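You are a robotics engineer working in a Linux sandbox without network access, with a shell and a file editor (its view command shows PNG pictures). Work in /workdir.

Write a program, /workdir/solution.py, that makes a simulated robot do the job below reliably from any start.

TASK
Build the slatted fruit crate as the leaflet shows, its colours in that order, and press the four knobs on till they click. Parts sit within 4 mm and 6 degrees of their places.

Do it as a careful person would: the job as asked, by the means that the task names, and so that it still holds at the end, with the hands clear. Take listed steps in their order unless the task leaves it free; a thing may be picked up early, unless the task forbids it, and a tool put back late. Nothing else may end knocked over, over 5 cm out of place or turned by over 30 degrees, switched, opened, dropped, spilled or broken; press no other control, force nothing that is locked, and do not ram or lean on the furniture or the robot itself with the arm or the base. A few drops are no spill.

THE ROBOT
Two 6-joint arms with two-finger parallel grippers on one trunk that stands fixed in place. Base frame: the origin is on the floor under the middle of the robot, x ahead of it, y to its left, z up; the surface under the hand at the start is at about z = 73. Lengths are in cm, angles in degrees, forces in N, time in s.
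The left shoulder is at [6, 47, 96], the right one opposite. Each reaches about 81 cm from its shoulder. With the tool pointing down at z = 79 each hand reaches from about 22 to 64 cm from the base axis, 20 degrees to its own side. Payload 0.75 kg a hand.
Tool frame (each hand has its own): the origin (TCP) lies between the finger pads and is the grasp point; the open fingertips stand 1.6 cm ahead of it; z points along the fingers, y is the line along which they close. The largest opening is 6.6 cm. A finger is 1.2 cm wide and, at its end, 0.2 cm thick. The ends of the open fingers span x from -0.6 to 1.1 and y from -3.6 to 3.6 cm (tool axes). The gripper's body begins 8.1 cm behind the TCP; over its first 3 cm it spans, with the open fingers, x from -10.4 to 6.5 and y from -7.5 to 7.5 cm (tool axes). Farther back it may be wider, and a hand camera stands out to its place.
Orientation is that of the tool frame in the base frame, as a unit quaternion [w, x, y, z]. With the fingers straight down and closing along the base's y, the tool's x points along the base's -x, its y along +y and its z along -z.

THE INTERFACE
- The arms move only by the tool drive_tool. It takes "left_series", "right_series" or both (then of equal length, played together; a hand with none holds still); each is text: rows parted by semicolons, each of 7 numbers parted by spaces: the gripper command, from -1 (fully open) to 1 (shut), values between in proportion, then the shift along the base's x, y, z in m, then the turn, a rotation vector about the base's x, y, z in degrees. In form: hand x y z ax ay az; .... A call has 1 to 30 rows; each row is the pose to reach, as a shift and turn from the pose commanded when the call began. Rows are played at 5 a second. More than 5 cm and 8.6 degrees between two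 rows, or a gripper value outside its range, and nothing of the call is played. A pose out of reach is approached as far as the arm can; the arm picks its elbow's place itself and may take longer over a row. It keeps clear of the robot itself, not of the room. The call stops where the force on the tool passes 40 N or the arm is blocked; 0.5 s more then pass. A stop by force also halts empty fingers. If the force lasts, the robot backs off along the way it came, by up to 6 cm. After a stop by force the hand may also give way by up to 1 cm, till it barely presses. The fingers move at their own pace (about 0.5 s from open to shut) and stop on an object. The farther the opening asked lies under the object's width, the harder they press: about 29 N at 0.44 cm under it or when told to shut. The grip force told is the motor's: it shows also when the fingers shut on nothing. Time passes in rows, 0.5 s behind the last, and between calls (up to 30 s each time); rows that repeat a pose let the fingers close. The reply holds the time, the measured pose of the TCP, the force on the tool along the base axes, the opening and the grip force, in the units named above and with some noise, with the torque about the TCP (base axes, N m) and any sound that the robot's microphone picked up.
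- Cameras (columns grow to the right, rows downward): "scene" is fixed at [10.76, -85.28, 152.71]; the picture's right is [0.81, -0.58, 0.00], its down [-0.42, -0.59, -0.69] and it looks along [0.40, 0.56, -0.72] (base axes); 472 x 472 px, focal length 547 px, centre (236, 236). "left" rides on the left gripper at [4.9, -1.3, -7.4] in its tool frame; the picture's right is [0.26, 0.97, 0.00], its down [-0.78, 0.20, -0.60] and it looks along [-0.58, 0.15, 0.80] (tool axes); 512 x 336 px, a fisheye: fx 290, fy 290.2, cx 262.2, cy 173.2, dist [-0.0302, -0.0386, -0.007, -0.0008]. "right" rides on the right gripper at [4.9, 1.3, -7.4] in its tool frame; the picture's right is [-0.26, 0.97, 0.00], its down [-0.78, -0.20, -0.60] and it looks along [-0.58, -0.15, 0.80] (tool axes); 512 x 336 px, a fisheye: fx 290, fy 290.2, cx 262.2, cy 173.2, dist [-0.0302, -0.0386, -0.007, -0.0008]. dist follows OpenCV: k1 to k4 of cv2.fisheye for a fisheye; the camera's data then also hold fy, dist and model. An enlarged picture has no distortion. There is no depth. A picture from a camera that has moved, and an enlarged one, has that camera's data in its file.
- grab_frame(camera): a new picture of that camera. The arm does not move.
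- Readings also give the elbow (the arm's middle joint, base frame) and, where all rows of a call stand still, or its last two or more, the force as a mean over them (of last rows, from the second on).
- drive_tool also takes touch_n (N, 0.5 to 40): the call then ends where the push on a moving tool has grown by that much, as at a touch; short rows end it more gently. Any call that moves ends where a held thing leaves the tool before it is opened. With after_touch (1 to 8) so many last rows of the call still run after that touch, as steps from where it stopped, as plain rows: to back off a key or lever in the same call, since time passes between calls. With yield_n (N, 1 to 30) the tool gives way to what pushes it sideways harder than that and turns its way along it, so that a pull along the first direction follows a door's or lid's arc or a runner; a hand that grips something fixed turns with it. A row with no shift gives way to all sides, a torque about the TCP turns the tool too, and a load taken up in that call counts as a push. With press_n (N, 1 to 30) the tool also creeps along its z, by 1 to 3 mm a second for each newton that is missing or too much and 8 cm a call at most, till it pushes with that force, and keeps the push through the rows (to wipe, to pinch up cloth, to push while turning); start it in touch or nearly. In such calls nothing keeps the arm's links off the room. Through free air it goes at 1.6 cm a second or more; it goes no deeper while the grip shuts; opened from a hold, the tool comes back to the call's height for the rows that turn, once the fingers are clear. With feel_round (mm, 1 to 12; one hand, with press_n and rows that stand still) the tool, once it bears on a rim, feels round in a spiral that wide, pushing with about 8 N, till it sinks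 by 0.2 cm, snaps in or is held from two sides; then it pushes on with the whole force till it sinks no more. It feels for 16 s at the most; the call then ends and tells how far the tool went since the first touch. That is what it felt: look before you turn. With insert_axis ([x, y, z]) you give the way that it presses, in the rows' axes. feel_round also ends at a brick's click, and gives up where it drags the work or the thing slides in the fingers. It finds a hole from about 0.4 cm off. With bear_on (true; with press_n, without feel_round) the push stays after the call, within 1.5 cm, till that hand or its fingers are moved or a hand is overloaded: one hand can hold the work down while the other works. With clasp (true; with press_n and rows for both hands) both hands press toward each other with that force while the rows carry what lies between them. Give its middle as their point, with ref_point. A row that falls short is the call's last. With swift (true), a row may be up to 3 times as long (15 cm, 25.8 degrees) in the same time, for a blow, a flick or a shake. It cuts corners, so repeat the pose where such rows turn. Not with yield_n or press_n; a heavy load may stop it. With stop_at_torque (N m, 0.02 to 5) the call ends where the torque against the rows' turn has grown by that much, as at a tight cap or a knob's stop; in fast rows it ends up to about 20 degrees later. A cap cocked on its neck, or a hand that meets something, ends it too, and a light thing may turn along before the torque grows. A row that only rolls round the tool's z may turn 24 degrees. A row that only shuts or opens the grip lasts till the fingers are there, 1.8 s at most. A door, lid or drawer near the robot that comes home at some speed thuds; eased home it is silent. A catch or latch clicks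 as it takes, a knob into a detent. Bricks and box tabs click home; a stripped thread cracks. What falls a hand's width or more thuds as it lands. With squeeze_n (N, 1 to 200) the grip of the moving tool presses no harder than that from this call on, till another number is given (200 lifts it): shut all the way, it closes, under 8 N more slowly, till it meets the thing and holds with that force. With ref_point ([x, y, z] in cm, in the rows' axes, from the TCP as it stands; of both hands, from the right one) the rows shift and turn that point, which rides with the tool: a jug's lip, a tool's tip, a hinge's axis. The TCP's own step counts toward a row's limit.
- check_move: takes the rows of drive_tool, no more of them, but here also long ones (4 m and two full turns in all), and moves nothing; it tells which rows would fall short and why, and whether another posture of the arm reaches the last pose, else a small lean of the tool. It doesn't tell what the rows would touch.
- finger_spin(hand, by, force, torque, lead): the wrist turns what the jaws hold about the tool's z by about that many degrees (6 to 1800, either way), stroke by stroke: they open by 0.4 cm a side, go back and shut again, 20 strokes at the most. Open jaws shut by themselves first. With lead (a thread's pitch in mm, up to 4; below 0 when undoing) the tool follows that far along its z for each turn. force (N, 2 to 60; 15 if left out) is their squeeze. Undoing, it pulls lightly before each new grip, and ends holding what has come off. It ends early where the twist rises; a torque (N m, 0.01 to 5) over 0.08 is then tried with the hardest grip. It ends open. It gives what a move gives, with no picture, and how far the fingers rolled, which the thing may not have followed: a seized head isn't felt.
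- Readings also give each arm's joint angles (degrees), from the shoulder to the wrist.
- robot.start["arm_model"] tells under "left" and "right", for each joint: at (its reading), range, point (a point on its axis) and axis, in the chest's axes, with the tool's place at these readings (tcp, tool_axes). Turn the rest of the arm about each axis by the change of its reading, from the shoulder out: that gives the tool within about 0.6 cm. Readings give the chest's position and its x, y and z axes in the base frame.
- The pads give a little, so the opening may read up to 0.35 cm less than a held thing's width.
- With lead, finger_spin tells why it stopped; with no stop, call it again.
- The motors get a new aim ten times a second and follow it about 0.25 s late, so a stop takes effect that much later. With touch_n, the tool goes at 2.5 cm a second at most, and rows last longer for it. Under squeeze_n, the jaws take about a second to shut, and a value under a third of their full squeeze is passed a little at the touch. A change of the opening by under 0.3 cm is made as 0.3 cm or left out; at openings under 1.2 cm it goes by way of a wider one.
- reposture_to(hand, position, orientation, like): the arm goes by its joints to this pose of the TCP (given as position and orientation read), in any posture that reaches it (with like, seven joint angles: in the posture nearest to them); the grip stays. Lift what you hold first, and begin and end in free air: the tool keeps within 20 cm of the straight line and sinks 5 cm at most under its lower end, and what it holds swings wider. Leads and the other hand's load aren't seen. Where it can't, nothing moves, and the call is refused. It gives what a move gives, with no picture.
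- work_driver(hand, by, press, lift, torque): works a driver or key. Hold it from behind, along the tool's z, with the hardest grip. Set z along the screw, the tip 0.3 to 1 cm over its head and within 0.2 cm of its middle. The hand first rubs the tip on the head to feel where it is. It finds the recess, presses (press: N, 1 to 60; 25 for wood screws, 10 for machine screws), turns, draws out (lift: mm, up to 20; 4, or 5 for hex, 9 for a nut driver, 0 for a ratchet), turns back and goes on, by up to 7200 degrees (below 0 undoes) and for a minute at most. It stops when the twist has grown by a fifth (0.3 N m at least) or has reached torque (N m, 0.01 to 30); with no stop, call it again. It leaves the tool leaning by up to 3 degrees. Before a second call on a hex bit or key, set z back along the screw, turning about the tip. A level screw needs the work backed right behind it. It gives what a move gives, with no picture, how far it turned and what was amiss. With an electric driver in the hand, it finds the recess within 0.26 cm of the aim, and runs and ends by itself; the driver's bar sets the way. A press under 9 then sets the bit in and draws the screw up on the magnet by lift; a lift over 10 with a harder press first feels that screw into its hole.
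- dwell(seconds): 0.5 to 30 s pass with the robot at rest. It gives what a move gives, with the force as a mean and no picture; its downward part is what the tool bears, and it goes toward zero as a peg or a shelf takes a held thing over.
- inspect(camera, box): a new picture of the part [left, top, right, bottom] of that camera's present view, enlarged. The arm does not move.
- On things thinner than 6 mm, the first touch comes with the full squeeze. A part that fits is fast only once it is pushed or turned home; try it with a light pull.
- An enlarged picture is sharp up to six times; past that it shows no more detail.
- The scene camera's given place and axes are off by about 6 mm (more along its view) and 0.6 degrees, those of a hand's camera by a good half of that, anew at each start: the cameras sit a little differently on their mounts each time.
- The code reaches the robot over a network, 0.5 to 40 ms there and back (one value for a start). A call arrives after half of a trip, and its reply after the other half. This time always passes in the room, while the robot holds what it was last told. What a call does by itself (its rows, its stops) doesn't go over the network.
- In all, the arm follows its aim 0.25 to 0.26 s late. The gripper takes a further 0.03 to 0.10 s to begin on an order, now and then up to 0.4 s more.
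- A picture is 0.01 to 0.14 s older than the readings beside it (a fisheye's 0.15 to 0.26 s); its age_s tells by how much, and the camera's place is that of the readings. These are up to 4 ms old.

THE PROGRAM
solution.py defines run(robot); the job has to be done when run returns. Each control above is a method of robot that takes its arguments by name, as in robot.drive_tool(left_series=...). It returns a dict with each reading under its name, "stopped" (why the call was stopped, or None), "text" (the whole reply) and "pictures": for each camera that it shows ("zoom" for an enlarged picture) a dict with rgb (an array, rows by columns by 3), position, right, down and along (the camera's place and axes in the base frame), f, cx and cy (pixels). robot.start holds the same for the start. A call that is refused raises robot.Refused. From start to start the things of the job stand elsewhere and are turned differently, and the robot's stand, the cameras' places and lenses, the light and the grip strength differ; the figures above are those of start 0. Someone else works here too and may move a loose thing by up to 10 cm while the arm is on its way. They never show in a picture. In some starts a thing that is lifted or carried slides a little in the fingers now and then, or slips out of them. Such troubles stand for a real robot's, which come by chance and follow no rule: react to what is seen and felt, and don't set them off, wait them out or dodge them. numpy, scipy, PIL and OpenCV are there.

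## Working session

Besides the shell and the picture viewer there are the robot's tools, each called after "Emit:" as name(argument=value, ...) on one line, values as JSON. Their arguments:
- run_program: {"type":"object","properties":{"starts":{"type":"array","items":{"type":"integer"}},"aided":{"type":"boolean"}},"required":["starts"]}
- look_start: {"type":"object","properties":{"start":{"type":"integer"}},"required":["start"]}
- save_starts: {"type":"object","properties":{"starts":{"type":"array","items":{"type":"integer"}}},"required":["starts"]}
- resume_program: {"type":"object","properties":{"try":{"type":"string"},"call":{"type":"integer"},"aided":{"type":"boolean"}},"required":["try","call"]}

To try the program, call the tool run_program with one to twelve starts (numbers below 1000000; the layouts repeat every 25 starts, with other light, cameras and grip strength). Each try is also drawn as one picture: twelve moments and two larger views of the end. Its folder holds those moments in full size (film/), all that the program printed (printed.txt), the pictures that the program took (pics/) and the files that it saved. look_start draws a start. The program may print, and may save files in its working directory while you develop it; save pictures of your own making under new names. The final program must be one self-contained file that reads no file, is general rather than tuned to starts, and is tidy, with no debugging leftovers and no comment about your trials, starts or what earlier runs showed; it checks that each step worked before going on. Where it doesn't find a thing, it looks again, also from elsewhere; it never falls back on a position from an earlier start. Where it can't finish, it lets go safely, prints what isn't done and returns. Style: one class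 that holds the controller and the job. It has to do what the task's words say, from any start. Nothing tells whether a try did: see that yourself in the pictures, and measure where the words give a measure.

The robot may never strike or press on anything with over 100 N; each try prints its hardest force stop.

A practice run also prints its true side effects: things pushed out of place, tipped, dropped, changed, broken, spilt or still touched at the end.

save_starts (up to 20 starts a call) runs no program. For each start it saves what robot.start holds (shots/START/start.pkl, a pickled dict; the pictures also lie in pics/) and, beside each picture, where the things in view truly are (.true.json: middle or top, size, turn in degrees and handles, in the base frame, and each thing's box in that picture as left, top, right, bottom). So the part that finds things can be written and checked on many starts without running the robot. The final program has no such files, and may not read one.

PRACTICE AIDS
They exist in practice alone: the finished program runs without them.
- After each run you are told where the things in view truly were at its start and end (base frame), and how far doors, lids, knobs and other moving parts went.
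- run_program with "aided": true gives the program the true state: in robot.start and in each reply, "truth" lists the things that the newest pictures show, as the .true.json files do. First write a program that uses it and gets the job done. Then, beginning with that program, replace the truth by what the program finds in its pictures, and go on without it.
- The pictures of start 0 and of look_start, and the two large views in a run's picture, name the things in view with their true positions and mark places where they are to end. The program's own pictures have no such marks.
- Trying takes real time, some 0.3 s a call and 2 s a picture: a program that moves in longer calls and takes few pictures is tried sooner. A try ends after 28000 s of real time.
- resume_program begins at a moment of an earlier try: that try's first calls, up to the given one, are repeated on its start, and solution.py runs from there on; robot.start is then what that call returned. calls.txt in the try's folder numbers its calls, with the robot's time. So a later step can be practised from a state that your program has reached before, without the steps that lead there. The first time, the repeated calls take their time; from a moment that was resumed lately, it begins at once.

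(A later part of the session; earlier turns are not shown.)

```bash
cd /workdir; cat src/f_hand.py src/g_job.py
```

```text
    # Surveying

    def tour(self, stride):
        """Pictures of the whole table from every so many of the hands' viewpoints, and from the scene camera."""
        views, side = [], self.robot.start["pictures"]["scene"]["position"][1]
        for arm in (self.left, self.right):
            for number, (x, y, z, *angles) in enumerate(VIEWPOINTS[arm.hand][::stride]):
                yaw, pitch, roll = np.array(angles) * RAD
                self.visit(arm, frame(about(2, yaw) @ about(1, pitch) @ about(0, roll) @ DOWN, [x, y, z]), OPEN)
                views.append(self.look(arm))
                arm.drag = np.clip(self.now[arm.hand + "_ft_force"][2], arm.drag, 12)
                if number == 0 and (side > 0) == (arm is self.left):
                    views += [self.scene_tile(left, top) for left in (0, 157, 314) for top in (0, 157, 314)]
        return views

    def scene_tile(self, left, top):
        reply = self.robot.inspect(camera="scene", box=[left, top, left + 157, top + 157])
        return self.new_view(reply["pictures"]["zoom"], None)

    def survey(self, stride):
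        """Maps everything anew; the first survey also calibrates the arms and the cameras."""
        first = self.crate is None
        views = self.tour(1 if first else stride)
        if first:
            self.calibrate(views)
            self.balance_white(views)
        shares = self.top_view(views)
        if first:
            self.map_furniture(shares)
        self.parts = [part for part in self.parts if part.state in ON_POSTS]
        self.map_crate(shares, views)
        self.map_top(views)
        self.map_seats(views)
        self.map_parts(shares, views)
        if first:
            self.map_floor()
        self.parts = [part for part in self.parts if (part.kind, part.state) != ("knob", "loose") or self.study(part)]

    def study(self, knob):
        """Looks at a knob closely from several sides, to see which way its bore points; tells whether it is there."""
        arm, tools = self.plan_views(knob)
        close = []
        for tool in tools:
            self.visit(arm, tool, OPEN)
            view, place = self.look(arm), knob.pose[:3, 3]
            outline, _ = self.red_outline(view, place)
            if outline is not None:
                place[:] = on_level(view.pose, rays(view, (outline.min(0) + outline.max(0)) / 2), place[2])
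                close.append(self.enlarge(view, place, 2.5))
        return not tools or self.orient(knob, close)

    def confirm(self, part, view, doubt, guesses=(), least=0.3):
        if part.kind == "knob":
            view, least = self.enlarge(view, part.pose[:3, 3], 2.5), 0.55
        if not self.relocate(part, [view], doubt, guesses, least):
            raise Setback(f"the {part.colour} {part.kind} part is not where it should be")

    def check_hold(self, arm, view, least):
        """Measures how the held part sits in the fingers, in which it may have slid or drooped."""
        part, pads, hold = arm.load, frame(place=[0.42, 0, 1]), squared(arm.hold, arm.nominal)
        if part.kind == "knob":
            part.pose = view.tool @ arm.nominal
            self.confirm(part, view, (0.2, 0.2, 0.2, 0.3, 0.3, 0.3), [view.tool @ hold])
        else:
            part.pose = view.tool @ hold
            droops, slides = combos((0, -6, 6, -13, 13), (0, -1, 1))[:, 1:]
            guesses = view.tool @ pads @ frame(about(1, droops * RAD)) @ inverse(pads) @ hold
            self.confirm(part, view, (0.5, 0.12, 0.4, 1.5, 3, 0.7), guesses @ frame(place=np.outer(slides, [1, 0, 0])), least)
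        arm.hold = inverse(view.tool) @ part.pose

    # Handling

    def pick(self, plan):
        arm, part = plan.arm, plan.part
        grasp = inverse(part.pose) @ plan.tool
        self.visit(arm, self.raised(arm, plan.tool, 5.5), plan.opening)
        self.confirm(part, self.look(arm), (0.5, 0.5, 0.25, 1.5, 0.4, 3), part.pose @ SLIDES, 0.5)
        arm.source = part.pose @ grasp
        height = self.sink(arm, arm.source, (3.2, 1.8, 0.9, 0.4, 0.1, 0))
        if height > 0.9 or abs(self.grip(arm, 0) - plan.width) > 0.6:
            self.botched.append(arm.source)
            raise Setback(f"the fingers missed the {part.colour} {part.kind} part")
        arm.load, part.state = part, "held"
        arm.hold = arm.nominal = inverse(shifted(arm.source, height * UP)) @ arm.source @ plan.hold
        self.lift(arm, 1.5, 4, pace=0.5)
        self.check_hold(arm, self.look(arm), 0.3)

    def release(self, arm, state):
        arm.load.state, arm.load = state, None
        self.grip(arm, max(self.now[arm.hand + "_opening"] + 1.4, 2.6))

    def put(self, arm, tool):
        self.visit(arm, self.raised(arm, tool, 3.5))
        self.sink(arm, tool, (1.8, 0.9, 0.4, 0.1))
        self.release(arm, "loose")

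    def move(self, plan):
        """Takes a part and lays it on the best free place that the hold allows."""
        arm, part = plan.arm, plan.part
        goals, rests, costs = self.spots(part, plan.aside)
        self.pick(plan)
        grasp = Record(tools=[None], holds=arm.hold[None], opening=[None], cost=np.zeros(1), width=plan.width)
        plan = self.cheapest(arm, part, goals, costs, False, grasp)
        if plan is None:
            raise Setback(f"the {part.colour} {part.kind} part cannot be laid down as it is held")
        tool = plan.goal @ inverse(arm.hold)
        self.put(arm, shifted(tool, max(0.1, 0.2 - self.clearance(tool, plan.width + 1.2, self.heights(0))) * UP))
        part.pose = rests[plan.number]
        if abs(roll_of(plan.goal) - roll_of(part.pose)) > 0.1:
            if part.kind == "handle":
                self.grip(arm, 4.2)
            tool = self.tool(arm)
            self.lead(arm, np.linspace(tool, shifted(backed(tool), 0.2 * UP), 4)[1:], 0.4)
        self.lift(arm, 2.5, 5.5)
        if part.kind != "knob":
            self.confirm(part, self.look(arm), (0.7, 0.7, 0.1, 2, 0.5, 4), part.pose @ SLIDES, 0.4)
        elif not self.study(part):
            raise Setback("a knob has rolled away")

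    def drag(self, plan):
        """Slides a slat that cannot be gripped where it lies."""
        arm = plan.arm
        self.visit(arm, self.raised(arm, plan.tools[0], 5.5), 3.6)
        self.grip(arm, 0)
        if self.sink(arm, plan.tools[0], (3.2, 1.8, 0.9, 0.4, 0.1, 0)) > 0.6:
            raise Setback(f"the fingers did not get to the {plan.part.colour} {plan.part.kind} part")
        self.lead(arm, shifted(plan.tools, -0.6 * UP), 0.3)
        self.lift(arm, 2, 5)
        self.survey(2)

    def pull(self, pull):
        """Slides the crate floor along a path, holding one of its beams."""
        arm = self.right
        self.visit(arm, self.raised(arm, self.crate.pose @ pull.grip, 6), 4.2)
        self.confirm(self.crate, self.look(arm), (0.5, 0.5, 0.2, 0.2, 0.2, 3))
        if self.sink(arm, self.crate.pose @ pull.grip, (3.2, 1.8, 0.9, 0.4, 0.1, 0)) > 0.6:
            raise Setback("the fingers did not get round the crate floor's beam")
        if abs(self.grip(arm, 0, squeeze_n=20) - 2.4) > 0.7:
            raise Setback("the fingers missed the crate floor")
        for end in pull.path[1:]:
            self.lead(arm, end @ pull.grip, 0.4)
        self.crate.pose = pull.path[-1]
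        self.grip(arm, 4.2, squeeze_n=200)
        self.lift(arm, 3, 6, 9, 12)
        self.confirm(self.crate, self.look(arm), (1, 1, 0.05, 0.2, 0.2, 5))

    # Building

    def sight(self, arm):
        """Measures the held part, if any, and the crate in one picture."""
        view = self.look(arm)
        if arm.load:
            self.check_hold(arm, view, 0.5)
        self.confirm(self.crate, view, CRATE_DOUBT)
        return view

    def miss(self, pose, kind, seat):
        """Where the holes of a part in this pose are, measured from their seat, in the base's axes."""
        holes = spine_of(kind)[::10]
        return carry(pose, holes) - carry(self.crate.pose @ seat, holes)

    def aim_at(self, arm, seat, rise):
        return shifted(self.crate.pose @ seat, rise * UP) @ inverse(arm.hold)

    def engage(self, arm, seat, tips):
        """Sets the held part on its posts, not so deep that it could jam; tells whether they have come through."""
        part, depth = arm.load, max(1.0, 0.15 * HOLE[arm.load.kind])
        self.lead(arm, self.aim_at(arm, seat, tips + 3.3))
        self.sight(arm)
        goal = self.aim_at(arm, seat, tips)
        for rise in (2.2, 1.4, 0.9, 0.6, 0.45, 0.35, 0.3, 0.25):
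            self.sink(arm, goal, [rise])
            if rise < 0.7 and length(self.miss(self.tool(arm) @ arm.hold, part.kind, seat)[:, :2]).max() < 0.09:
                break
        self.sink(arm, goal, np.linspace(0.1, -depth, 4), 6)
        view = self.look(arm)
        self.check_hold(arm, view, 0.5)
        self.relocate(self.crate, [view], CRATE_DOUBT)
        miss = self.miss(part.pose, part.kind, seat)
        return miss[:, 2].max() < tips - depth / 2 and length(miss[:, :2]).max() < 0.5

    def thread(self, arm, seat):
        """Brings the held part down its posts and lets go; tells whether it has stuck on the way."""
        part = arm.load
        tips = POST_TOP - SHAPES[part.kind].corners[:, 2].min() - seat[2, 3]
        self.clicked = False
        self.visit(arm, self.aim_at(arm, seat, tips + 5))
        for _ in range(3):
            if self.engage(arm, seat, tips):
                break
            self.lead(arm, [self.aim_at(arm, seat, tips + rise) for rise in (0.3, 1.5, 4.5)], 0.5)
        else:
            raise Setback(f"the {part.colour} {part.kind} part does not go onto the posts")
        part.state, part.seat, place = "threaded", seat, self.crate.pose @ seat
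        height = self.miss(part.pose, part.kind, seat)[:, 2].mean()
        goal = shifted(frame(about(2, yaw_of(part.pose) - yaw_of(place)) @ place[:3, :3], part.pose[:3, 3]), -height * UP)
        goal = goal @ inverse(arm.hold)
        lowest = max(0.15, 0.2 - self.clearance(goal, 3.6, self.heights(0.6, part)))
        if part.kind != "knob":
            height = self.sink(arm, goal, np.linspace(height, lowest, int(abs(height - lowest) / 1.1) + 2)[1:], 6)
        self.release(arm, "threaded")
        self.lift(arm, *np.linspace(0, max(6, tips + 3 - height), 5)[1:])
        self.check_seat(part, self.sight(arm))
        return height > lowest + 0.6

    def check_seat(self, part, view):
        """Measures how high each end of a threaded part is over its seat."""
        part.pose = self.crate.pose @ part.seat
        play = 0.3 if part.kind == "knob" else 0.06
        part.state = "loose"
        self.confirm(part, view, (play, play, 0.5, 1, 3, 0.3), self.perches(part)[1:])
        miss = self.miss(part.pose, part.kind, part.seat)
        if length(miss[:, :2]).max() > 0.8:
            raise Setback(f"the {part.colour} {part.kind} part is off its posts")
        part.state = "threaded"
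        return miss[:, 2]

    def press(self, part, end, force):
        """Presses on one end of a threaded part with shut fingers; tells how high over its seat that end stays."""
        arm, top = self.right, [end * max(0, HOLE[part.kind] - CHOKE), 0, SHAPES[part.kind].corners[:, 2].max()]
        seated = self.crate.pose @ part.seat
        stance, clear = inverse(seated) @ self.plan_press(part, carry(seated, top)), POST_TOP + 5.5 - part.seat[2, 3]
        self.visit(arm, self.raised(arm, seated @ stance, clear), 3.6)
        if part.kind == "knob":
            self.check_seat(part, self.look(arm))
            seated = shifted(seated, (part.pose - seated)[:3, 3] * [1, 1, 0])
        else:
            self.sight(arm)
            seated = self.crate.pose @ part.seat
        self.grip(arm, 0)
        rises = np.r_[np.arange(clear - 2, 1.3, -1.1), 1.1, 0.7, 0.4, 0.1, -0.2, 14 * [-0.5]]
        height = self.sink(arm, seated @ stance, rises, force)
        self.lift(arm, *np.linspace(0, clear - height, 5)[1:])
        self.grip(arm, 3.6)
        return height

    def settle(self, part, stuck):
        """Makes sure that a threaded part is home: a knob is pressed till it clicks, a slat where it has stuck."""
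        heights = self.miss(part.pose, part.kind, part.seat)[:, 2]
        if part.kind == "knob":
            for force in (22, 27, 29):
                if not self.clicked:
                    self.press(part, 0, force)
                    self.check_seat(part, self.look(self.right))
            self.silent_knobs += not self.clicked
        elif stuck or heights.max() > 0.6:
            for force in (10, 14, 18):
                felt = max(self.press(part, end, force) for end in 2 * np.argsort(-heights) - 1)
                heights = self.check_seat(part, self.sight(self.right))
                if felt < 0.6 or heights.max() < 0.3:
                    break
            else:
                raise Setback(f"the {part.colour} {part.kind} part does not go down")
        part.state, part.pose = "built", self.crate.pose @ part.seat

    def recover(self):
        """Gets both hands empty and clear of the work; what they hold goes back to where it came from."""
        self.reserved[:] = False
        self.clicked = False
        for arm in (self.right, self.left):
            if arm.parked:
                continue
            if arm.load and arm.load.state == "held" and self.grip(arm, 0) > 0.6:
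                self.botched.append(arm.source)
                self.lift(arm, 1.5, 4, pace=0.5)
                self.put(arm, shifted(arm.source, 0.3 * UP))
            elif arm.load:
                self.release(arm, arm.load.state)
            self.grip(arm, min(OPEN, max(3.6, arm.opening)), squeeze_n=200)
            self.lift(arm, 2, 5)
    # The job

    def place_crate(self):
        """Clears a way for the crate floor and draws it to where it is built."""
        stuck = []
        for _ in range(6):
            pull = self.plan_pull(stuck)
            if not pull.needed:
                break
            corridor = np.any([self.cover(self.crate, 0, pose) for pose in pull.path], 0)
            for part in sorted(pull.crowd, key=lambda part: (part.kind == "knob", part.pose[1, 3])):
                if not any(part is other for other in stuck):
                    self.reserved = corridor | self.cover(self.crate, 0.5 if part.kind == "short" else 4, pull.path[-1])
                    plan = self.plan_move([part], aside=True)
                    if plan is None:
                        stuck.append(part)
                        break
                    self.move(plan)
            else:
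                self.pull(pull)
                stuck = []
        self.reserved[:] = False

    def make_room(self, step):
        """Lays aside the parts of later steps that the growing crate would hem in."""
        self.reserved = self.cover(self.crate, 4)
        for part in self.parts:
            if part.state == "loose" and part.colour != step.colour and self.hemmed_in(part):
                plan = self.plan_move([part], aside=True)
                if plan and plan.effort < HARD + 3:
                    self.move(plan)
        self.reserved[:] = False

    def fetch(self, step, parts):
        """Lays one of the parts ready. If that is too hard, it first clears a neighbour away or draws the part in."""
        plan = self.plan_move(parts)
        if parts and (plan is None or plan.effort > HARD):
            clearing = self.plan_clearing(parts)
            drag = not clearing and step.kind != "knob" and self.plan_drag(parts)
            if drag:
                return self.drag(drag)
            plan = clearing or plan
        if plan is None:
            raise Setback(f"no {step.colour} {step.kind} part can be reached")
        self.move(plan)
        self.reserved[:] = False

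    def free_seats(self, step):
        taken = [part.seat[:3, 3] for part in self.parts if part.state in ON_POSTS]
        return [seat for seat in step.seats if all(length(seat[:3, 3] - place) > 1 for place in taken)]

    def complete(self, step):
        """Fills the seats of one step of the leaflet."""
        for _ in range(20):
            seats = self.free_seats(step)
            if not seats:
                return
            turns = np.arange(0, 360, 15 if step.kind == "knob" else 180) * RAD
            seats = (np.array(seats)[:, None] @ frame(about(2, turns))).reshape(-1, 4, 4)
            parts = [part for part in self.parts if (part.kind, part.colour, part.state) == (step.kind, step.colour, "loose")]
            plans = [self.cheapest(self.right, part, self.crate.pose @ seats, np.zeros(len(seats)), True)
                     for part in parts if not lying(part.pose)]
            plan = min(filter(None, plans), default=None,
                       key=lambda plan: plan.cost + 0.4 * min(self.apart(step.kind, plan.part.pose), 9))
            if plan:
                self.pick(plan)
                self.settle(plan.part, self.thread(self.right, seats[plan.number]))
            else:
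                self.fetch(step, parts)
        raise Setback("the parts do not come within reach")

    def progress(self):
        return sum(part.state == "built" for part in self.parts)

    def work(self, stride):
        """Looks at everything anew and goes on from the state in which it finds the crate."""
        self.recover()
        self.survey(stride)
        for part in self.parts:
            if part.state == "threaded":
                self.settle(part, True)
        if not self.progress():
            self.place_crate()
        for step in STEPS:
            if self.free_seats(step):
                self.make_room(step)
                self.complete(step)

    def withdraw(self):
        for _ in range(3):
            try:
                self.recover()
                self.park(self.right)
                self.park(self.left)
                return
            except (Setback, self.robot.Refused):
                continue

    def build(self):
        """Starts anew after each setback, as long as the crate keeps growing, and tells what is left undone."""
        setbacks, trouble = 0, None
        while setbacks < 10:
            before = self.progress()
            try:
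                self.work(2 - (setbacks > 1))
                break
            except (Setback, self.robot.Refused) as error:
                setbacks, trouble = 1 + setbacks * (self.progress() == before), error
        self.withdraw()
        missing = [f"{len(self.free_seats(step))} {step.colour} {step.kind}" for step in STEPS if self.free_seats(step)]
        if missing:
            print(f"Not done: these parts are not on the crate: {', '.join(missing)}; {trouble}.")
        if self.silent_knobs:
            print(f"Not sure: {self.silent_knobs} of the knobs were pressed hard but not heard to click.")


def run(robot):
    CrateBuilder(robot).build()
```

```bash
cd /workdir; cat src/d_see.py
```

```text
    # Cameras

    @staticmethod
    def camera_frame(picture):
        axes = np.array([picture["right"], picture["down"], picture["along"]]).T
        return frame(turn(turn_of(axes)), picture["position"])

    def new_view(self, picture, arm, whole=None):
        """A picture with its camera's true pose; an enlarged one of a hand's camera refers to the whole one."""
        view = Record(rgb=picture["rgb"], arm=arm, camera=arm.hand if arm else "scene", dist=picture.get("dist"),
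                      given=self.camera_frame(picture), centre=np.array([picture["cx"], picture["cy"]]),
                      focal=np.array([picture["f"], picture.get("fy") or picture["f"]]), masks=np.zeros((0, 6, 4)))
        if arm:
            view.q = whole.q if whole else self.joints(arm, view.given @ inverse(arm.mount))
            view.zoom = inverse(whole.given) @ view.given if whole else np.eye(4)
            view.opening = self.now[arm.hand + "_opening"]
        self.locate(view)
        return view

    def look(self, arm):
        self.now = self.robot.dwell(seconds=0.5)
        return self.new_view(self.robot.grab_frame(camera=arm.hand)["pictures"][arm.hand], arm)

    def enlarge(self, whole, place, half):
        """An enlarged view of what lies within that many cm of a place."""
        size = np.array(whole.rgb.shape[1::-1])
        side = int(np.clip(2 * half * whole.focal[0] / length(place - whole.pose[:3, 3]), 60, 200))
        left, top = np.clip(np.int32(pixels(whole, place) - side / 2), 0, size - side).tolist()
        reply = self.robot.inspect(camera=whole.camera, box=[left, top, left + side, top + side])
        return self.new_view(reply["pictures"]["zoom"], whole.arm, whole)

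    def locate(self, view):
        if view.arm is None:
            view.pose = self.scene_error @ view.given
            return
        view.tool = self.true_tool(view.arm, view.q)
        view.pose = view.tool @ view.arm.mount @ step_frame(view.arm.errors[6:12]) @ view.zoom
        view.masks = np.array([planes_of(finger(side, view.opening, 0.8)) for side in (-1, 1)]) @ inverse(view.tool)

    def colours(self, view, points):
        """The white-balanced colours at rows of points, and whether the picture holds them."""
        spots = pixels(view, points).astype(np.float32)
        within = ((spots > 1) & (spots < np.array(view.rgb.shape[1::-1]) - 2)).all(-1)
        if view.dist is not None:
            within &= length((spots - view.centre) / view.focal) < 0.88
        colours = cv2.remap(view.rgb.astype(np.float32), spots, None, cv2.INTER_LINEAR)
        return colours * self.balance.get(view.camera, 1), within

    def balance_white(self, views):
        points = np.dstack([GRID[66:132:2, 110:320:2], np.full((33, 105), MAT)])
        self.balance = {}
        for camera in {view.camera for view in views}:
            seen = [self.colours(view, points) for view in views if view.camera == camera]
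            colours = np.vstack([colours[within] for colours, within in seen])
            bright = colours[colours.min(1) >= np.percentile(colours.min(1), 75)]
            white = np.median(bright[bright.max(1) <= max(250, np.percentile(bright.max(1), 20))], 0)
            self.balance[camera] = (white.mean() / white).astype(np.float32)

    @staticmethod
    def find_holes(view):
        """The sight lines to dark spots in coloured surroundings that have the size of a slat's hole."""
        value = cv2.GaussianBlur(view.rgb.max(2).astype(np.float32), (0, 0), 0.6)
        around = cv2.morphologyEx(value, cv2.MORPH_CLOSE, cv2.getStructuringElement(cv2.MORPH_ELLIPSE, (21, 21)))
        dark = (around - value) / (around + 10)
        _, label, stats, _ = cv2.connectedComponentsWithStats(np.uint8(dark > 0.42))
        found = []
        for number, (x, y, w, h, area) in enumerate(stats):
            margin = min(x, y, value.shape[1] - x - w, value.shape[0] - y - h)
            if area < max(7, 0.5 * w * h) or max(w, h) > 21 or margin < 4:
                continue
            box = np.s_[y - 3:y + h + 3, x - 3:x + w + 3]
            near = cv2.dilate(np.uint8(label[box] == number), np.ones((3, 3)))
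            ring = view.rgb[box][cv2.dilate(near, np.ones((3, 3))) > near].astype(float)
            if np.percentile(ring.min(1) / (ring.max(1) + 1), 70) > 0.75 or np.percentile(ring.max(1), 15) < 50:
                continue
            moments = cv2.moments(np.clip((dark[box] - 0.2) / 0.4, 0, 1) * near)
            spot = np.array([moments["m10"], moments["m01"]]) / moments["m00"] + [x - 3, y - 3]
            place = on_level(view.pose, rays(view, spot), MAT + THICK)
            size = np.pi * abs(np.linalg.det(pixels(view, place + 0.48 * np.eye(3)[:2]) - spot))
            if 0.35 * size < area < 1.9 * size and 15 < place[0] < 80 and -75 < place[1] < 50:
                found.append(spot)
        return rays(view, np.reshape(found, (-1, 2)))

    @staticmethod
    def find_fingertips(views):
        """The sight lines to the upper corners of the open fingers, which are all that stays dark in every view."""
        brightest = np.max([view.rgb.max(2) for view in views], 0).astype(np.float32)
        dark = cv2.resize(brightest, None, fx=4, fy=4, interpolation=cv2.INTER_CUBIC) < 135
        _, label = cv2.connectedComponents(np.uint8(dark))
        corners = []
        for side in (-1, 1):
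            u, v = np.int32(4 * pixels(views[0], carry(views[0].tool, [0.6, side * 3.5, 0.5])))
            spots = np.argwhere(label == label[v, u])[:, ::-1]
            corners.append((spots[(spots @ [-0.6 * side, -0.8]).argmax()] - 1.5) / 4)
        return rays(views[0], np.array(corners))

    def guess_errors(self, arm, views):
        """The offsets of the wrist's joints, roughly, at which an arm's views agree best on where the holes are."""
        offsets = combos([0], [0], [0], *3 * [np.arange(-7.5, 7.6, 1.5) * RAD]).T
        places = [on_level(self.forward(arm, view.q + offsets) @ arm.mount, view.holes, MAT + THICK) for view in views]
        agreement = [np.exp(-pdist(own, "sqeuclidean") / 2).sum() for own in np.concatenate(places, 1)]
        return np.r_[offsets[np.argmax(agreement)], np.zeros(16)]

    @staticmethod
    def gather(views, poses, marks, gate, apart):
        """Sorts the sight lines to holes by the marks that they pass, adding marks as needed and dropping those
        that few views show. Returns the marks and, for each line kept, its view, its mark and its direction."""
        lines, foreign = [], 0
        for number, (view, pose) in enumerate(zip(views, poses)):
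            if apart and view.camera != views[number - 1].camera:
                foreign = len(marks)
            for ray in view.holes:
                off = length(np.cross(carry(inverse(pose), marks), ray))
                off[:foreign] = np.inf
                if off.min(initial=np.inf) > gate:
                    marks, off = np.vstack([marks, on_level(pose, ray, MAT + THICK)]), np.r_[off, 0]
                lines.append((number, off.argmin(), *ray))
        lines = np.reshape(lines, (-1, 5))
        kept = np.bincount(lines[:, 1].astype(int), minlength=len(marks)) >= 3
        if kept.sum() < 8:
            raise Setback("the cameras do not agree on the holes")
        lines = lines[kept[lines[:, 1].astype(int)]]
        return marks[kept], lines[:, 0].astype(int), (np.cumsum(kept) - 1)[lines[:, 1].astype(int)], lines[:, 2:]

    def calibrate(self, views):
        """Adjusts both arms' errors, the cameras' mounts and the holes' places till all views agree on the holes."""
        groups = [[view for view in views if view.camera == camera] for camera in ("right", "left", "scene")]
        views, arms = sum(groups, []), (self.right, self.left)
        for view in views:
            view.holes = self.find_holes(view)
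        usual = np.r_[np.array([1, 1, 1, 2, 2, 2]) * RAD, [0.4] * 3, [0.6 * RAD] * 3, [0.5] * 3, [0.2 * RAD] * 3,
                      np.array([0.15, 0.15, 0.6, 0.6]) * RAD]
        usual = np.r_[usual, usual, [0.8] * 3, [0.7 * RAD] * 3]
        readings = [np.array([view.q for view in group]) for group in groups[:2]]
        fixed = np.array([view.given for view in groups[2]])
        tips = np.array([self.find_fingertips(group) for group in groups[:2]])

        def cameras(errors):
            hands = [self.true_tool(arm, q, own) @ arm.mount @ step_frame(own[6:12])
                     for arm, q, own in zip(arms, readings, (errors[:22], errors[22:44]))]
            return np.concatenate(hands + [fixed[0] @ step_frame(errors[44:]) @ inverse(fixed[0]) @ fixed])

        def misfit(unknown):
            pose, places = cameras(unknown[:50] * usual)[seen_in], unknown[50:].reshape(-1, 3)
            way = unit(np.einsum("nji,nj->ni", pose[:, :3, :3], places[mark] - pose[:, :3, 3]))
            level = (places[:, 2:] - np.median(places[:, 2])) * 3
            corners = [unit(carry(inverse(arm.mount @ step_frame((unknown[:50] * usual)[first:first + 6])), TIP_CORNERS))
                       for arm, first in zip(arms, (6, 28))]
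            return np.r_[tamed((way - sight) * sharpness, scale), 0.5 * scale * unknown[:50], tamed(level, 0.3),
                         tamed(60 * (corners - tips), scale)]

        found = np.r_[self.guess_errors(arms[0], groups[0]), self.guess_errors(arms[1], groups[1]), np.zeros(6)] / usual
        poses, marks = cameras(found * usual), np.zeros((0, 3))
        for stage, (gate, scale) in enumerate(((1.8, 3), (2.0, 2), (1.5, 1), (0.7, 0.5), (0.35, 0.3))):
            marks, seen_in, mark, sight = self.gather(views, poses, marks if stage > 2 else marks[:0], gate, stage == 0)
            sharpness = np.array([min(view.focal[0], 900) for view in views])[seen_in, None]
            result = least_squares(misfit, np.r_[found, marks.ravel()], max_nfev=25, ftol=1e-4)
            found, marks = result.x[:50], result.x[50:].reshape(-1, 3)
            poses = cameras(found * usual)
        misses = length(result.fun[:3 * len(mark)].reshape(-1, 3))
        good = [mark[(misses < 0.5) & [views[k].arm is arm for k in seen_in]] for arm in (*arms, None)]
        if min(len(good[0]), len(good[1])) < 20 or len(set(good[1]) & {*good[0], *good[2]}) < 3:
            raise Setback("the arms' views do not agree on the holes")
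        errors = found * usual
        lift = MAT + THICK - np.median(marks[:, 2])
        errors[[14, 36]] += lift
        self.right.errors, self.left.errors = errors[:22], errors[22:44]
        self.scene_error = shifted(poses[-1], lift * UP) @ inverse(fixed[-1])
        for view in views:
            self.locate(view)

    # Fitting shapes to pictures

    def things(self):
        return self.parts + ([self.crate] if self.crate else [])

    def solids(self, without, place):
        """The planes of the other things' pieces round a place, with the colour of each piece."""
        things = [thing for thing in self.things() if thing is not without and length(thing.pose[:3, 3] - place) < 35]
        planes = [SHAPES[thing.kind].planes @ inverse(thing.pose) for thing in things]
        colours = [thing.colour for thing, own in zip(things, planes) for _ in own]
        return np.concatenate(planes + [np.zeros((0, 6, 4))]), np.array(colours, str)

    def edge_shifts(self, part, pose, view, reach, others, noise):
        """Seeks the part's visible edges within reach of where the pose puts them."""
        shape, eye = SHAPES[part.kind], view.pose[:3, 3]
        place, along, one, other, outside = np.swapaxes(shape.edges @ pose[:3, :3].T, 0, 1)
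        place = place + pose[:3, 3]
        sight = unit(place - eye)
        facing = np.stack([(one * sight).sum(1), (other * sight).sum(1)])
        outline = (facing[0] < 0) != (facing[1] < 0)
        crease = (facing.max(0) < -0.15) & ((one * other).sum(1) < 0.6)
        across = unit(np.cross(along, sight))
        across *= np.sign((across * outside).sum(1))[:, None]
        wall = np.where(other.any(1), 0, np.where((outside * sight).sum(1) < 0, 1, -1))
        usable = np.flatnonzero((outline | crease) & (length(np.cross(along, sight)) > 0.2))
        place, across, outline, wall = place[usable], across[usable], outline[usable], wall[usable]
        solids = np.concatenate([shape.planes @ inverse(pose), others[0], view.masks])
        alike = np.r_[np.ones(len(shape.planes), bool), others[1] == part.colour, np.zeros(len(view.masks), bool)]
        beside = across * np.maximum(0.12, 3 * length(place - eye) / view.focal[0])[:, None]
        outer, inner = entry(solids, eye, np.array([place + 0.12 * across, place - beside]))
        outer[np.arange(len(usable)), shape.owners[usable]] = np.inf
        blends = alike[outer.argmin(1)] & np.isfinite(outer.min(1)) & outline & (wall < 1)
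        usable = (outer.min(1) > 0.98) & alike[inner.argmin(1)] & ~blends
        place, across, outline, wall = place[usable], across[usable], outline[usable], wall[usable, None]
        if not len(place):
            return None
        scale = length(pixels(view, place + 0.01 * across) - pixels(view, place)) / 0.01 + 1e-6
        step = np.maximum(0.7 / scale, reach / 9)
        colours, within = self.colours(view, place[:, None] + np.arange(-12, 13)[:, None] * (across * step[:, None])[:, None])
        inner, outer = likeness(colours[:, :20], part.colour, 0.5 * (part.colour != "wood")), likeness(colours[:, 5:], part.colour)
        if part.kind == "knob":
            inner = np.maximum.accumulate(inner, 1)
        inner, outer = (inner[:, 1:] + inner[:, :-1]) / 2, (outer[:, 1:] + outer[:, :-1]) / 2
        brightness = colours[:, 6:19].max((1, 2))
        slope = length(colours[:, 4:23] - colours[:, 2:21]) * np.clip(120 / (brightness[:, None] + 1), 1, 2.5)
        darker = colours[:, 4:23].sum(2) < colours[:, 2:21].sum(2)
        contrast = np.where(outline[:, None], 1 - 0.85 * outer, outer)
        contrast = inner * np.where(wall, np.maximum(darker, contrast * (wall < 0)), contrast)
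        score = slope * contrast * np.exp(-(np.arange(-9, 10) * step[:, None] / (reach + 1 / scale[:, None])) ** 2)
        rows, best = np.arange(len(place)), np.clip(score.argmax(1), 1, 17)
        around = np.stack([slope[rows, best + k] for k in (-1, 0, 1)])
        bend = np.minimum(around[0] - 2 * around[1] + around[2], -1e-3)
        shift = (best - 9 + np.clip(0.5 * (around[0] - around[2]) / bend, -1, 1)) * step
        strength = np.clip((score[rows, best] - 4) / 16, 0, 1)
        keep = within[:, 8:17].all(1) & within[rows, best + 1] & within[rows, best + 5]
        keep &= ~gripper_black(colours[:, 7:12]).all(1) & (brightness > 40)
        return Record(place=place[keep], across=across[keep], shift=shift[keep], scale=scale[keep],
                      spread=np.hypot(0.5 / scale[keep], noise), strength=strength[keep], outline=outline[keep])

    def fit(self, part, views, pose, doubt, reaches, noise=0.03):
        """Moves a part's shape onto its edges in the views, starting from a pose with this doubt (cm, degrees,
< truncated lines 233-254 >
...eight = strength * share / spread ** 2 / (1 + ((rows @ step - shift) / np.hypot(spread, blur)) ** 2) ** 2
                step = np.linalg.solve(rows.T * weight @ rows + stiffness, rows.T * weight @ shift - stiffness @ drift)
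            pose = pose @ step_frame(step)
        agrees = strength * np.exp(-((rows @ step - shift) / (2 * spread)) ** 2)
        weights = outline * np.minimum(scale, 25) * unit(normal[:, :2]).T ** 2
        return pose, float(np.prod((weights @ agrees + 5) / (weights.sum(1) + 20)) ** 0.5), int(outline.sum())

    def red_outline(self, view, place):
        """The outline of the knob-sized red patch nearest to a place, if there is one, and the pixels of a cm there."""
        scale = view.focal[0] / length(place - view.pose[:3, 3])
        red = likeness(view.rgb * self.balance[view.camera], "red") > 0.4
        _, label, stats, middles = cv2.connectedComponentsWithStats(np.uint8(red))
        off = np.where(abs(stats[:, 4] / scale ** 2 - 5.5) < 4, length(middles - pixels(view, place)) / scale, np.inf)
        if off.min() > 6:
            return None, scale
        return cv2.convexHull(np.int32(np.argwhere(label == off.argmin())[:, ::-1]))[:, 0], scale

    @staticmethod
    def judge_knob(view, outline, scale, poses):
        """How well each pose of a knob explains its outline and, where that faces the camera, the rim of its bore."""
        ways = about(2, np.arange(24) * np.pi / 12)[:, :2, 0]
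        misfit = (outline @ ways.T).max(0) - (pixels(view, carry(poses, SHAPES["knob"].corners)) @ ways.T).max(1)
        shift = misfit @ ways / 12
        misfit = (misfit - shift @ ways.T - misfit.mean(1, keepdims=True)) / scale
        shade = cv2.GaussianBlur(np.log(view.rgb[..., 0] + np.float32(10)), (0, 0), 0.02 * scale)
        inside = depth_in(cv2.fillConvexPoly(np.zeros(shade.shape, np.uint8), outline, 1)) > 0.1 * CELL * scale
        edges = cv2.dilate(np.hypot(*np.gradient(shade)) * inside, np.ones(2 * (int(0.14 * scale) + 1,))) * scale
        rim = pixels(view, carry(poses, lathe([(0.5, -1.12)]))) + shift[:, None]
        bore = np.percentile(cv2.remap(edges, np.float32(rim), None, cv2.INTER_LINEAR), 30, axis=1)
        facing = np.clip((poses[:, :3, 2] @ unit(poses[0, :3, 3] - view.pose[:3, 3]) - 0.2) / 0.3, 0, 1)
        return 0.5 * facing * np.clip(np.log(bore / 1.5 + 1e-3), -1.5, 1.5) - np.log1p((misfit / 0.03) ** 2).mean(1)

    def orient(self, knob, views):
        """Finds a knob's pose from close views: upright, or rolled about a level x axis, if need be onto its top."""
        spin, roll = combos(range(0, 360, 8), range(0, 181, 7))
        poses = frame(about(2, spin * RAD) @ about(0, roll * RAD), knob.pose[:3, 3])
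        seen = [(view, *self.red_outline(view, knob.pose[:3, 3])) for view in views]
        seen = [sighting for sighting in seen if sighting[1] is not None]
        if not seen:
            return False
        best = (sum(self.judge_knob(*sighting, poses) for sighting in seen) - 0.5 * (abs(roll - 50) < 25)).argmax()
        roll = 0 if roll[best] < 55 else 180 if roll[best] > 160 else roll[best]
        rotation = about(2, spin[best] * RAD) @ about(0, roll * RAD)
        level = self.ground(knob.pose[:3, 3]) - (SHAPES["knob"].corners @ rotation[2]).min()
        rows, values = [0.3 * UP], [0.3 * level]
        for view, outline, _ in seen:
            across = np.cross(np.eye(3), view.pose[:3, :3] @ rays(view, (outline.min(0) + outline.max(0)) / 2))
            rows += list(across)
            values += list(across @ view.pose[:3, 3])
        knob.pose = frame(rotation, np.linalg.lstsq(np.array(rows), np.array(values), rcond=None)[0])
        return True

    # The map of the table

    def top_view(self, views):
        """For each colour, the share of the views that show it in each cell just over the mat."""
        points = np.dstack([GRID, np.full(GRID.shape[:2], MAT + 0.25)])
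        total = np.full(GRID.shape[:2], 1e-3, np.float32)
        shares = {name: 0 * total for name in list(HUES) + ["white"]}
        for view in views:
            colours, within = self.colours(view, points)
            way = points[within] - view.pose[:3, 3]
            colours = colours[within]
            weight = np.minimum(view.focal[0] / length(way), 10) * unit(way)[:, 2] ** 2
            weight *= ~gripper_black(colours)
            weight *= entry(view.masks, view.pose[:3, 3], points[within]).min(1, initial=9) > 1
            total[within] += weight
            for name in HUES:
                shares[name][within] += weight * likeness(colours, name)
            shares["white"][within] += weight * (colours.min(1) > 0.86 * colours.max(1))
        return {name: share / total for name, share in shares.items()}

    @staticmethod
    def footprint(centre, yaw, half, cells=GRID):
        local = (cells - centre) @ about(2, yaw)[:2, :2]
        return np.clip((half - abs(local)) / CELL + 0.5, 0, 1).prod(-1).astype(np.float32)

    def match(self, share, half, yaws, rim=1.0):
        """For each cell, how well a rectangle there covers a share map while its rim does not, and at which yaw."""
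        span = np.arange(-int((length(half) + rim) / CELL) - 1, int((length(half) + rim) / CELL) + 2) * CELL
        cells, scores = np.stack(np.meshgrid(span, span, indexing="ij"), -1), []
        for yaw in yaws:
            body, wider = (self.footprint(0, yaw, size, cells) for size in (half, half + rim))
            kernel = body / body.sum() - 0.5 * (wider - body) / (wider - body).sum()
            scores.append(cv2.filter2D(share, -1, kernel, borderType=cv2.BORDER_CONSTANT))
        return np.max(scores, 0), yaws[np.argmax(scores, 0)]

    def cover(self, thing, margin, pose=None):
        """The cells under a thing and within the margin round it."""
        pose = thing.pose if pose is None else pose
        flat = carry(pose, SHAPES[thing.kind].corners)[:, :2] @ about(2, yaw_of(pose))[:2, :2]
        centre = about(2, yaw_of(pose))[:2, :2] @ (flat.min(0) + flat.max(0)) / 2
        return self.footprint(centre, yaw_of(pose), np.ptp(flat, axis=0) / 2 + margin) > 0.5

    def ground(self, places, margin=0.0):
        on_mat = (abs((places[..., :2] - self.mat[:2, 3]) @ self.mat[:2, :2]) < MAT_HALF + margin).all(-1)
        return np.where(on_mat, MAT, TABLE)

    def map_furniture(self, shares):
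        scores, yaws = self.match(shares["white"] - shares["table"], MAT_HALF, np.arange(-12, 12.1, 0.5) * RAD, 3)
        centre, yaw = GRID.reshape(-1, 2)[scores.argmax()], yaws.flat[scores.argmax()]
        if scores.max() < 0.4:
            raise Setback("the mat is not in view")
        self.mat = frame(about(2, yaw), [*centre, MAT])
        top = np.maximum(shares["table"], self.footprint(centre, yaw, MAT_HALF + 0.5))
        self.table = cv2.morphologyEx(np.uint8(top > 0.5), cv2.MORPH_OPEN, np.ones((3, 3)))

    def map_floor(self):
        """The heights of table, mat and robot stand. What hides the table behind the mat is the leaning leaflet."""
        floor = np.where(GRID[..., 0] < 18.5, 84, self.ground(GRID, 0.9))
        local = (GRID - self.mat[:2, 3]) @ self.mat[:2, :2]
        hidden = (self.table == 0) & (local[..., 0] > MAT_HALF[0]) & (abs(local[..., 1]) < MAT_HALF[1])
        for thing in self.things():
            hidden &= ~self.cover(thing, 1.5)
        hidden = cv2.morphologyEx(np.uint8(hidden), cv2.MORPH_OPEN, np.ones((9, 9)))
        count, label, stats, _ = cv2.connectedComponentsWithStats(hidden)
        if count > 1:
            outline = cv2.convexHull(GRID[label == 1 + stats[1:, 4].argmax()].astype(np.float32))[:, 0]
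            sides = np.roll(outline, -1, 0) - outline
            facing = (abs(unit(sides)[:, 1]) > 0.8) & (outline[:, 0] + sides[:, 0] / 2 < outline[:, 0].mean())
            front = sides[(length(sides) * facing).argmax()]
            axes = about(2, wrap(np.arctan2(-front[0], front[1]), np.pi))[:2, :2]
            flat, cells = outline @ axes, GRID @ axes
            behind = (cells[..., 0] - flat[:, 0].min()) * (abs(cells[..., 1] - np.clip(cells[..., 1], flat[:, 1].min(), flat[:, 1].max())) < 1.5)
            floor = np.maximum(floor, TABLE + np.minimum(1.8 * behind, 27))
        self.floor = floor.astype(np.float32)
        _, label, stats, _ = cv2.connectedComponentsWithStats(cv2.morphologyEx(self.table, cv2.MORPH_OPEN, np.ones((9, 9))))
        low, high = np.percentile(GRID[label == 1 + stats[1:, 4].argmax()], [0.5, 99.5], axis=0)
        self.table = ((GRID > low + 1.5) & (GRID < high - 1.5)).all(-1)

    def recognise(self, part, centre, yaw, views):
        """Tries the ways in which a part can lie at this place and keeps the one that fits best."""
        flat = frame(about(2, yaw), [*centre, self.ground(centre)])
        if part.kind == "crate":
            guesses = [(flat, (1, 1, 0.1, 0.5, 0.5, 5))]
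        elif part.kind == "knob":
            guesses = [(shifted(flat, 1.1 * UP), (1, 1, 0.2, 1, 1, 1))]
        else:
            ways = [(0, 0, 0.7), (30, 0, 0.9), (-30, 0, 0.9), (90, 0, 1.1)] if part.kind != "handle" else [
                (0, 0, 0.7)] + [(side * 97, side * off, 1.2) for side in (-1, 1) for off in (0, 1.7, 3.2)]
            guesses = [(flat @ frame(about(0, roll * RAD), [0, off, rise]), (1, 1, 0.5, 10, 3, 5)) for roll, off, rise in ways]
            if np.ptp(self.ground(carry(flat, SHAPES[part.kind].corners))) == 0:
                guesses.insert(0, (guesses[0][0], (1, 1, 0.03, 0.3, 0.2, 5)))
        views = sorted(views, key=lambda view: -self.worth(view, flat[:3, 3]))[:10]
        part.quality = -1
        for guess, doubt in guesses:
            pose, quality, _ = self.fit(part, views, guess, doubt, (1.0, 0.6, 0.4, 0.25, 0.25), 0.05)
            if quality > part.quality + 0.06:
                part.pose, part.quality = pose, quality
            if part.quality > 0.82 and not lying(part.pose):
                break

    def relocate(self, part, views, doubt, guesses=(), least=0.35):
        """Corrects the pose of a part that should be where it was or at one of the guesses; tells whether it is there."""
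        best, place = 0.0, part.pose[:3, 3]
        views = sorted(views, key=lambda view: -self.worth(view, place))[:10]
        for guess in (part.pose, *guesses):
            pose, quality, count = self.fit(part, views, guess, doubt, (0.9, 0.6, 0.35, 0.2, 0.15))
            if count >= 6 and quality > max(least, best + 0.08):
                part.pose, best = pose, quality
            if best > 0.72:
                break
        for other in self.parts if part is self.crate else []:
            if other.state in ON_POSTS:
                other.pose = part.pose @ other.seat
        return best > 0

    def worth(self, view, place):
        """How large a view shows a place; zero where it does not show it."""
        shown = self.colours(view, place[None, None])[1].all() and entry(view.masks, view.pose[:3, 3], place).min(initial=9) > 1
        return shown * view.focal[0] / length(place - view.pose[:3, 3])

    def detect(self, kind, colour, count, share, views):
        """The best so many things of a kind on the table; each is added to the known parts as it is found."""
        size = np.ptp(SHAPES[kind].corners, axis=0)[:2]
        scores, yaws = self.match(share, size / 2 - 0.2 * (kind == "knob"), np.arange(0, 1 if kind == "knob" else 180, 3) * RAD)
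        scores[~self.reachable_cells()] = 0
        found = []
        for _ in range(count + 7):
            if scores.max() < 0.25 or sum(part.quality > 0.5 for part in found) >= count:
                break
            centre, yaw = GRID.reshape(-1, 2)[scores.argmax()], yaws.flat[scores.argmax()]
            part = Record(kind=kind, colour=colour, state="loose")
            self.recognise(part, centre, yaw, views)
            scores[length(GRID - centre) < 2] = 0
            if part.quality > 0.5:
                scores[self.cover(part, 0.7)] = 0
            found.append(part)
        kept = []
        for part in sorted(found, key=lambda part: -part.quality):
            own = self.cover(part, -0.3)
            if part.quality > 0.27 and not any((own & self.cover(other, -0.3)).sum() > 0.3 * own.sum() for other in kept):
                kept.append(part)
        return kept[:count]

    def reachable_cells(self):
        return np.min([length(GRID - arm.shoulder[:2]) for arm in (self.left, self.right)], 0) < 82

    def map_crate(self, shares, views):
        if self.crate and self.relocate(self.crate, views, (0.5, 0.5, 0.1, 0.3, 0.3, 3)):
            return
        crates = self.detect("crate", "wood", 1, shares["wood"], views)
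        if not crates:
            raise Setback("the crate floor is not in view")
        if self.crate is None:
            self.crate = crates[0]
        ways = [crates[0].pose @ frame(about(2, way)) for way in (0, np.pi)]
        if not self.relocate(self.crate, views, (1, 1, 0.1, 0.5, 0.5, 5), ways):
            raise Setback("the crate is not in view")

    def map_top(self, views):
        """Checks that the topmost parts on the posts are still there, and still down."""
        top = max((part.seat[2, 3] for part in self.parts), default=0)
        for part in [part for part in self.parts if part.seat[2, 3] > top - 0.5]:
            if not self.relocate(part, views, SEAT_DOUBT, self.perches(part)[1:], 0.4):
                self.parts = [other for other in self.parts if other is not part]
            elif self.miss(part.pose, part.kind, part.seat)[:, 2].max() > 0.7:
                part.state = "threaded"
            else:
                part.pose = self.crate.pose @ part.seat

    def map_seats(self, views):
        """Finds parts that are on the posts although they were not seen to get there."""
        step = next((step for step in STEPS if self.free_seats(step)), None)
        for seat in self.free_seats(step) if step else []:
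            place = self.crate.pose @ seat
            part = Record(kind=step.kind, colour=step.colour, pose=place, state="threaded", seat=seat)
            if self.relocate(part, views, SEAT_DOUBT, self.perches(part)[1:], 0.6):
                miss = self.miss(part.pose, part.kind, seat)
                if miss[:, 2].min() > -0.5 and length(miss[:, :2]).max() < 0.4:
                    self.parts.append(part)

    def perches(self, part):
        """The poses of a part at all heights of its posts."""
        rises = np.arange(0, POST_TOP + 1 - part.seat[2, 3], 0.7)
        return shifted(self.crate.pose @ part.seat, np.outer(rises, UP))

    def map_parts(self, shares, views):
        """Finds all parts that are not built in."""
        needed = 2 * LEAFLET + 4 * [("knob", "red")]
        for kind, colour in dict.fromkeys(needed):
            count = needed.count((kind, colour)) - sum((part.kind, part.colour) == (kind, colour) for part in self.parts)
            if count:
                self.parts += self.detect(kind, colour, count, shares[colour] * ~self.cover(self.crate, 0.3), views)
```

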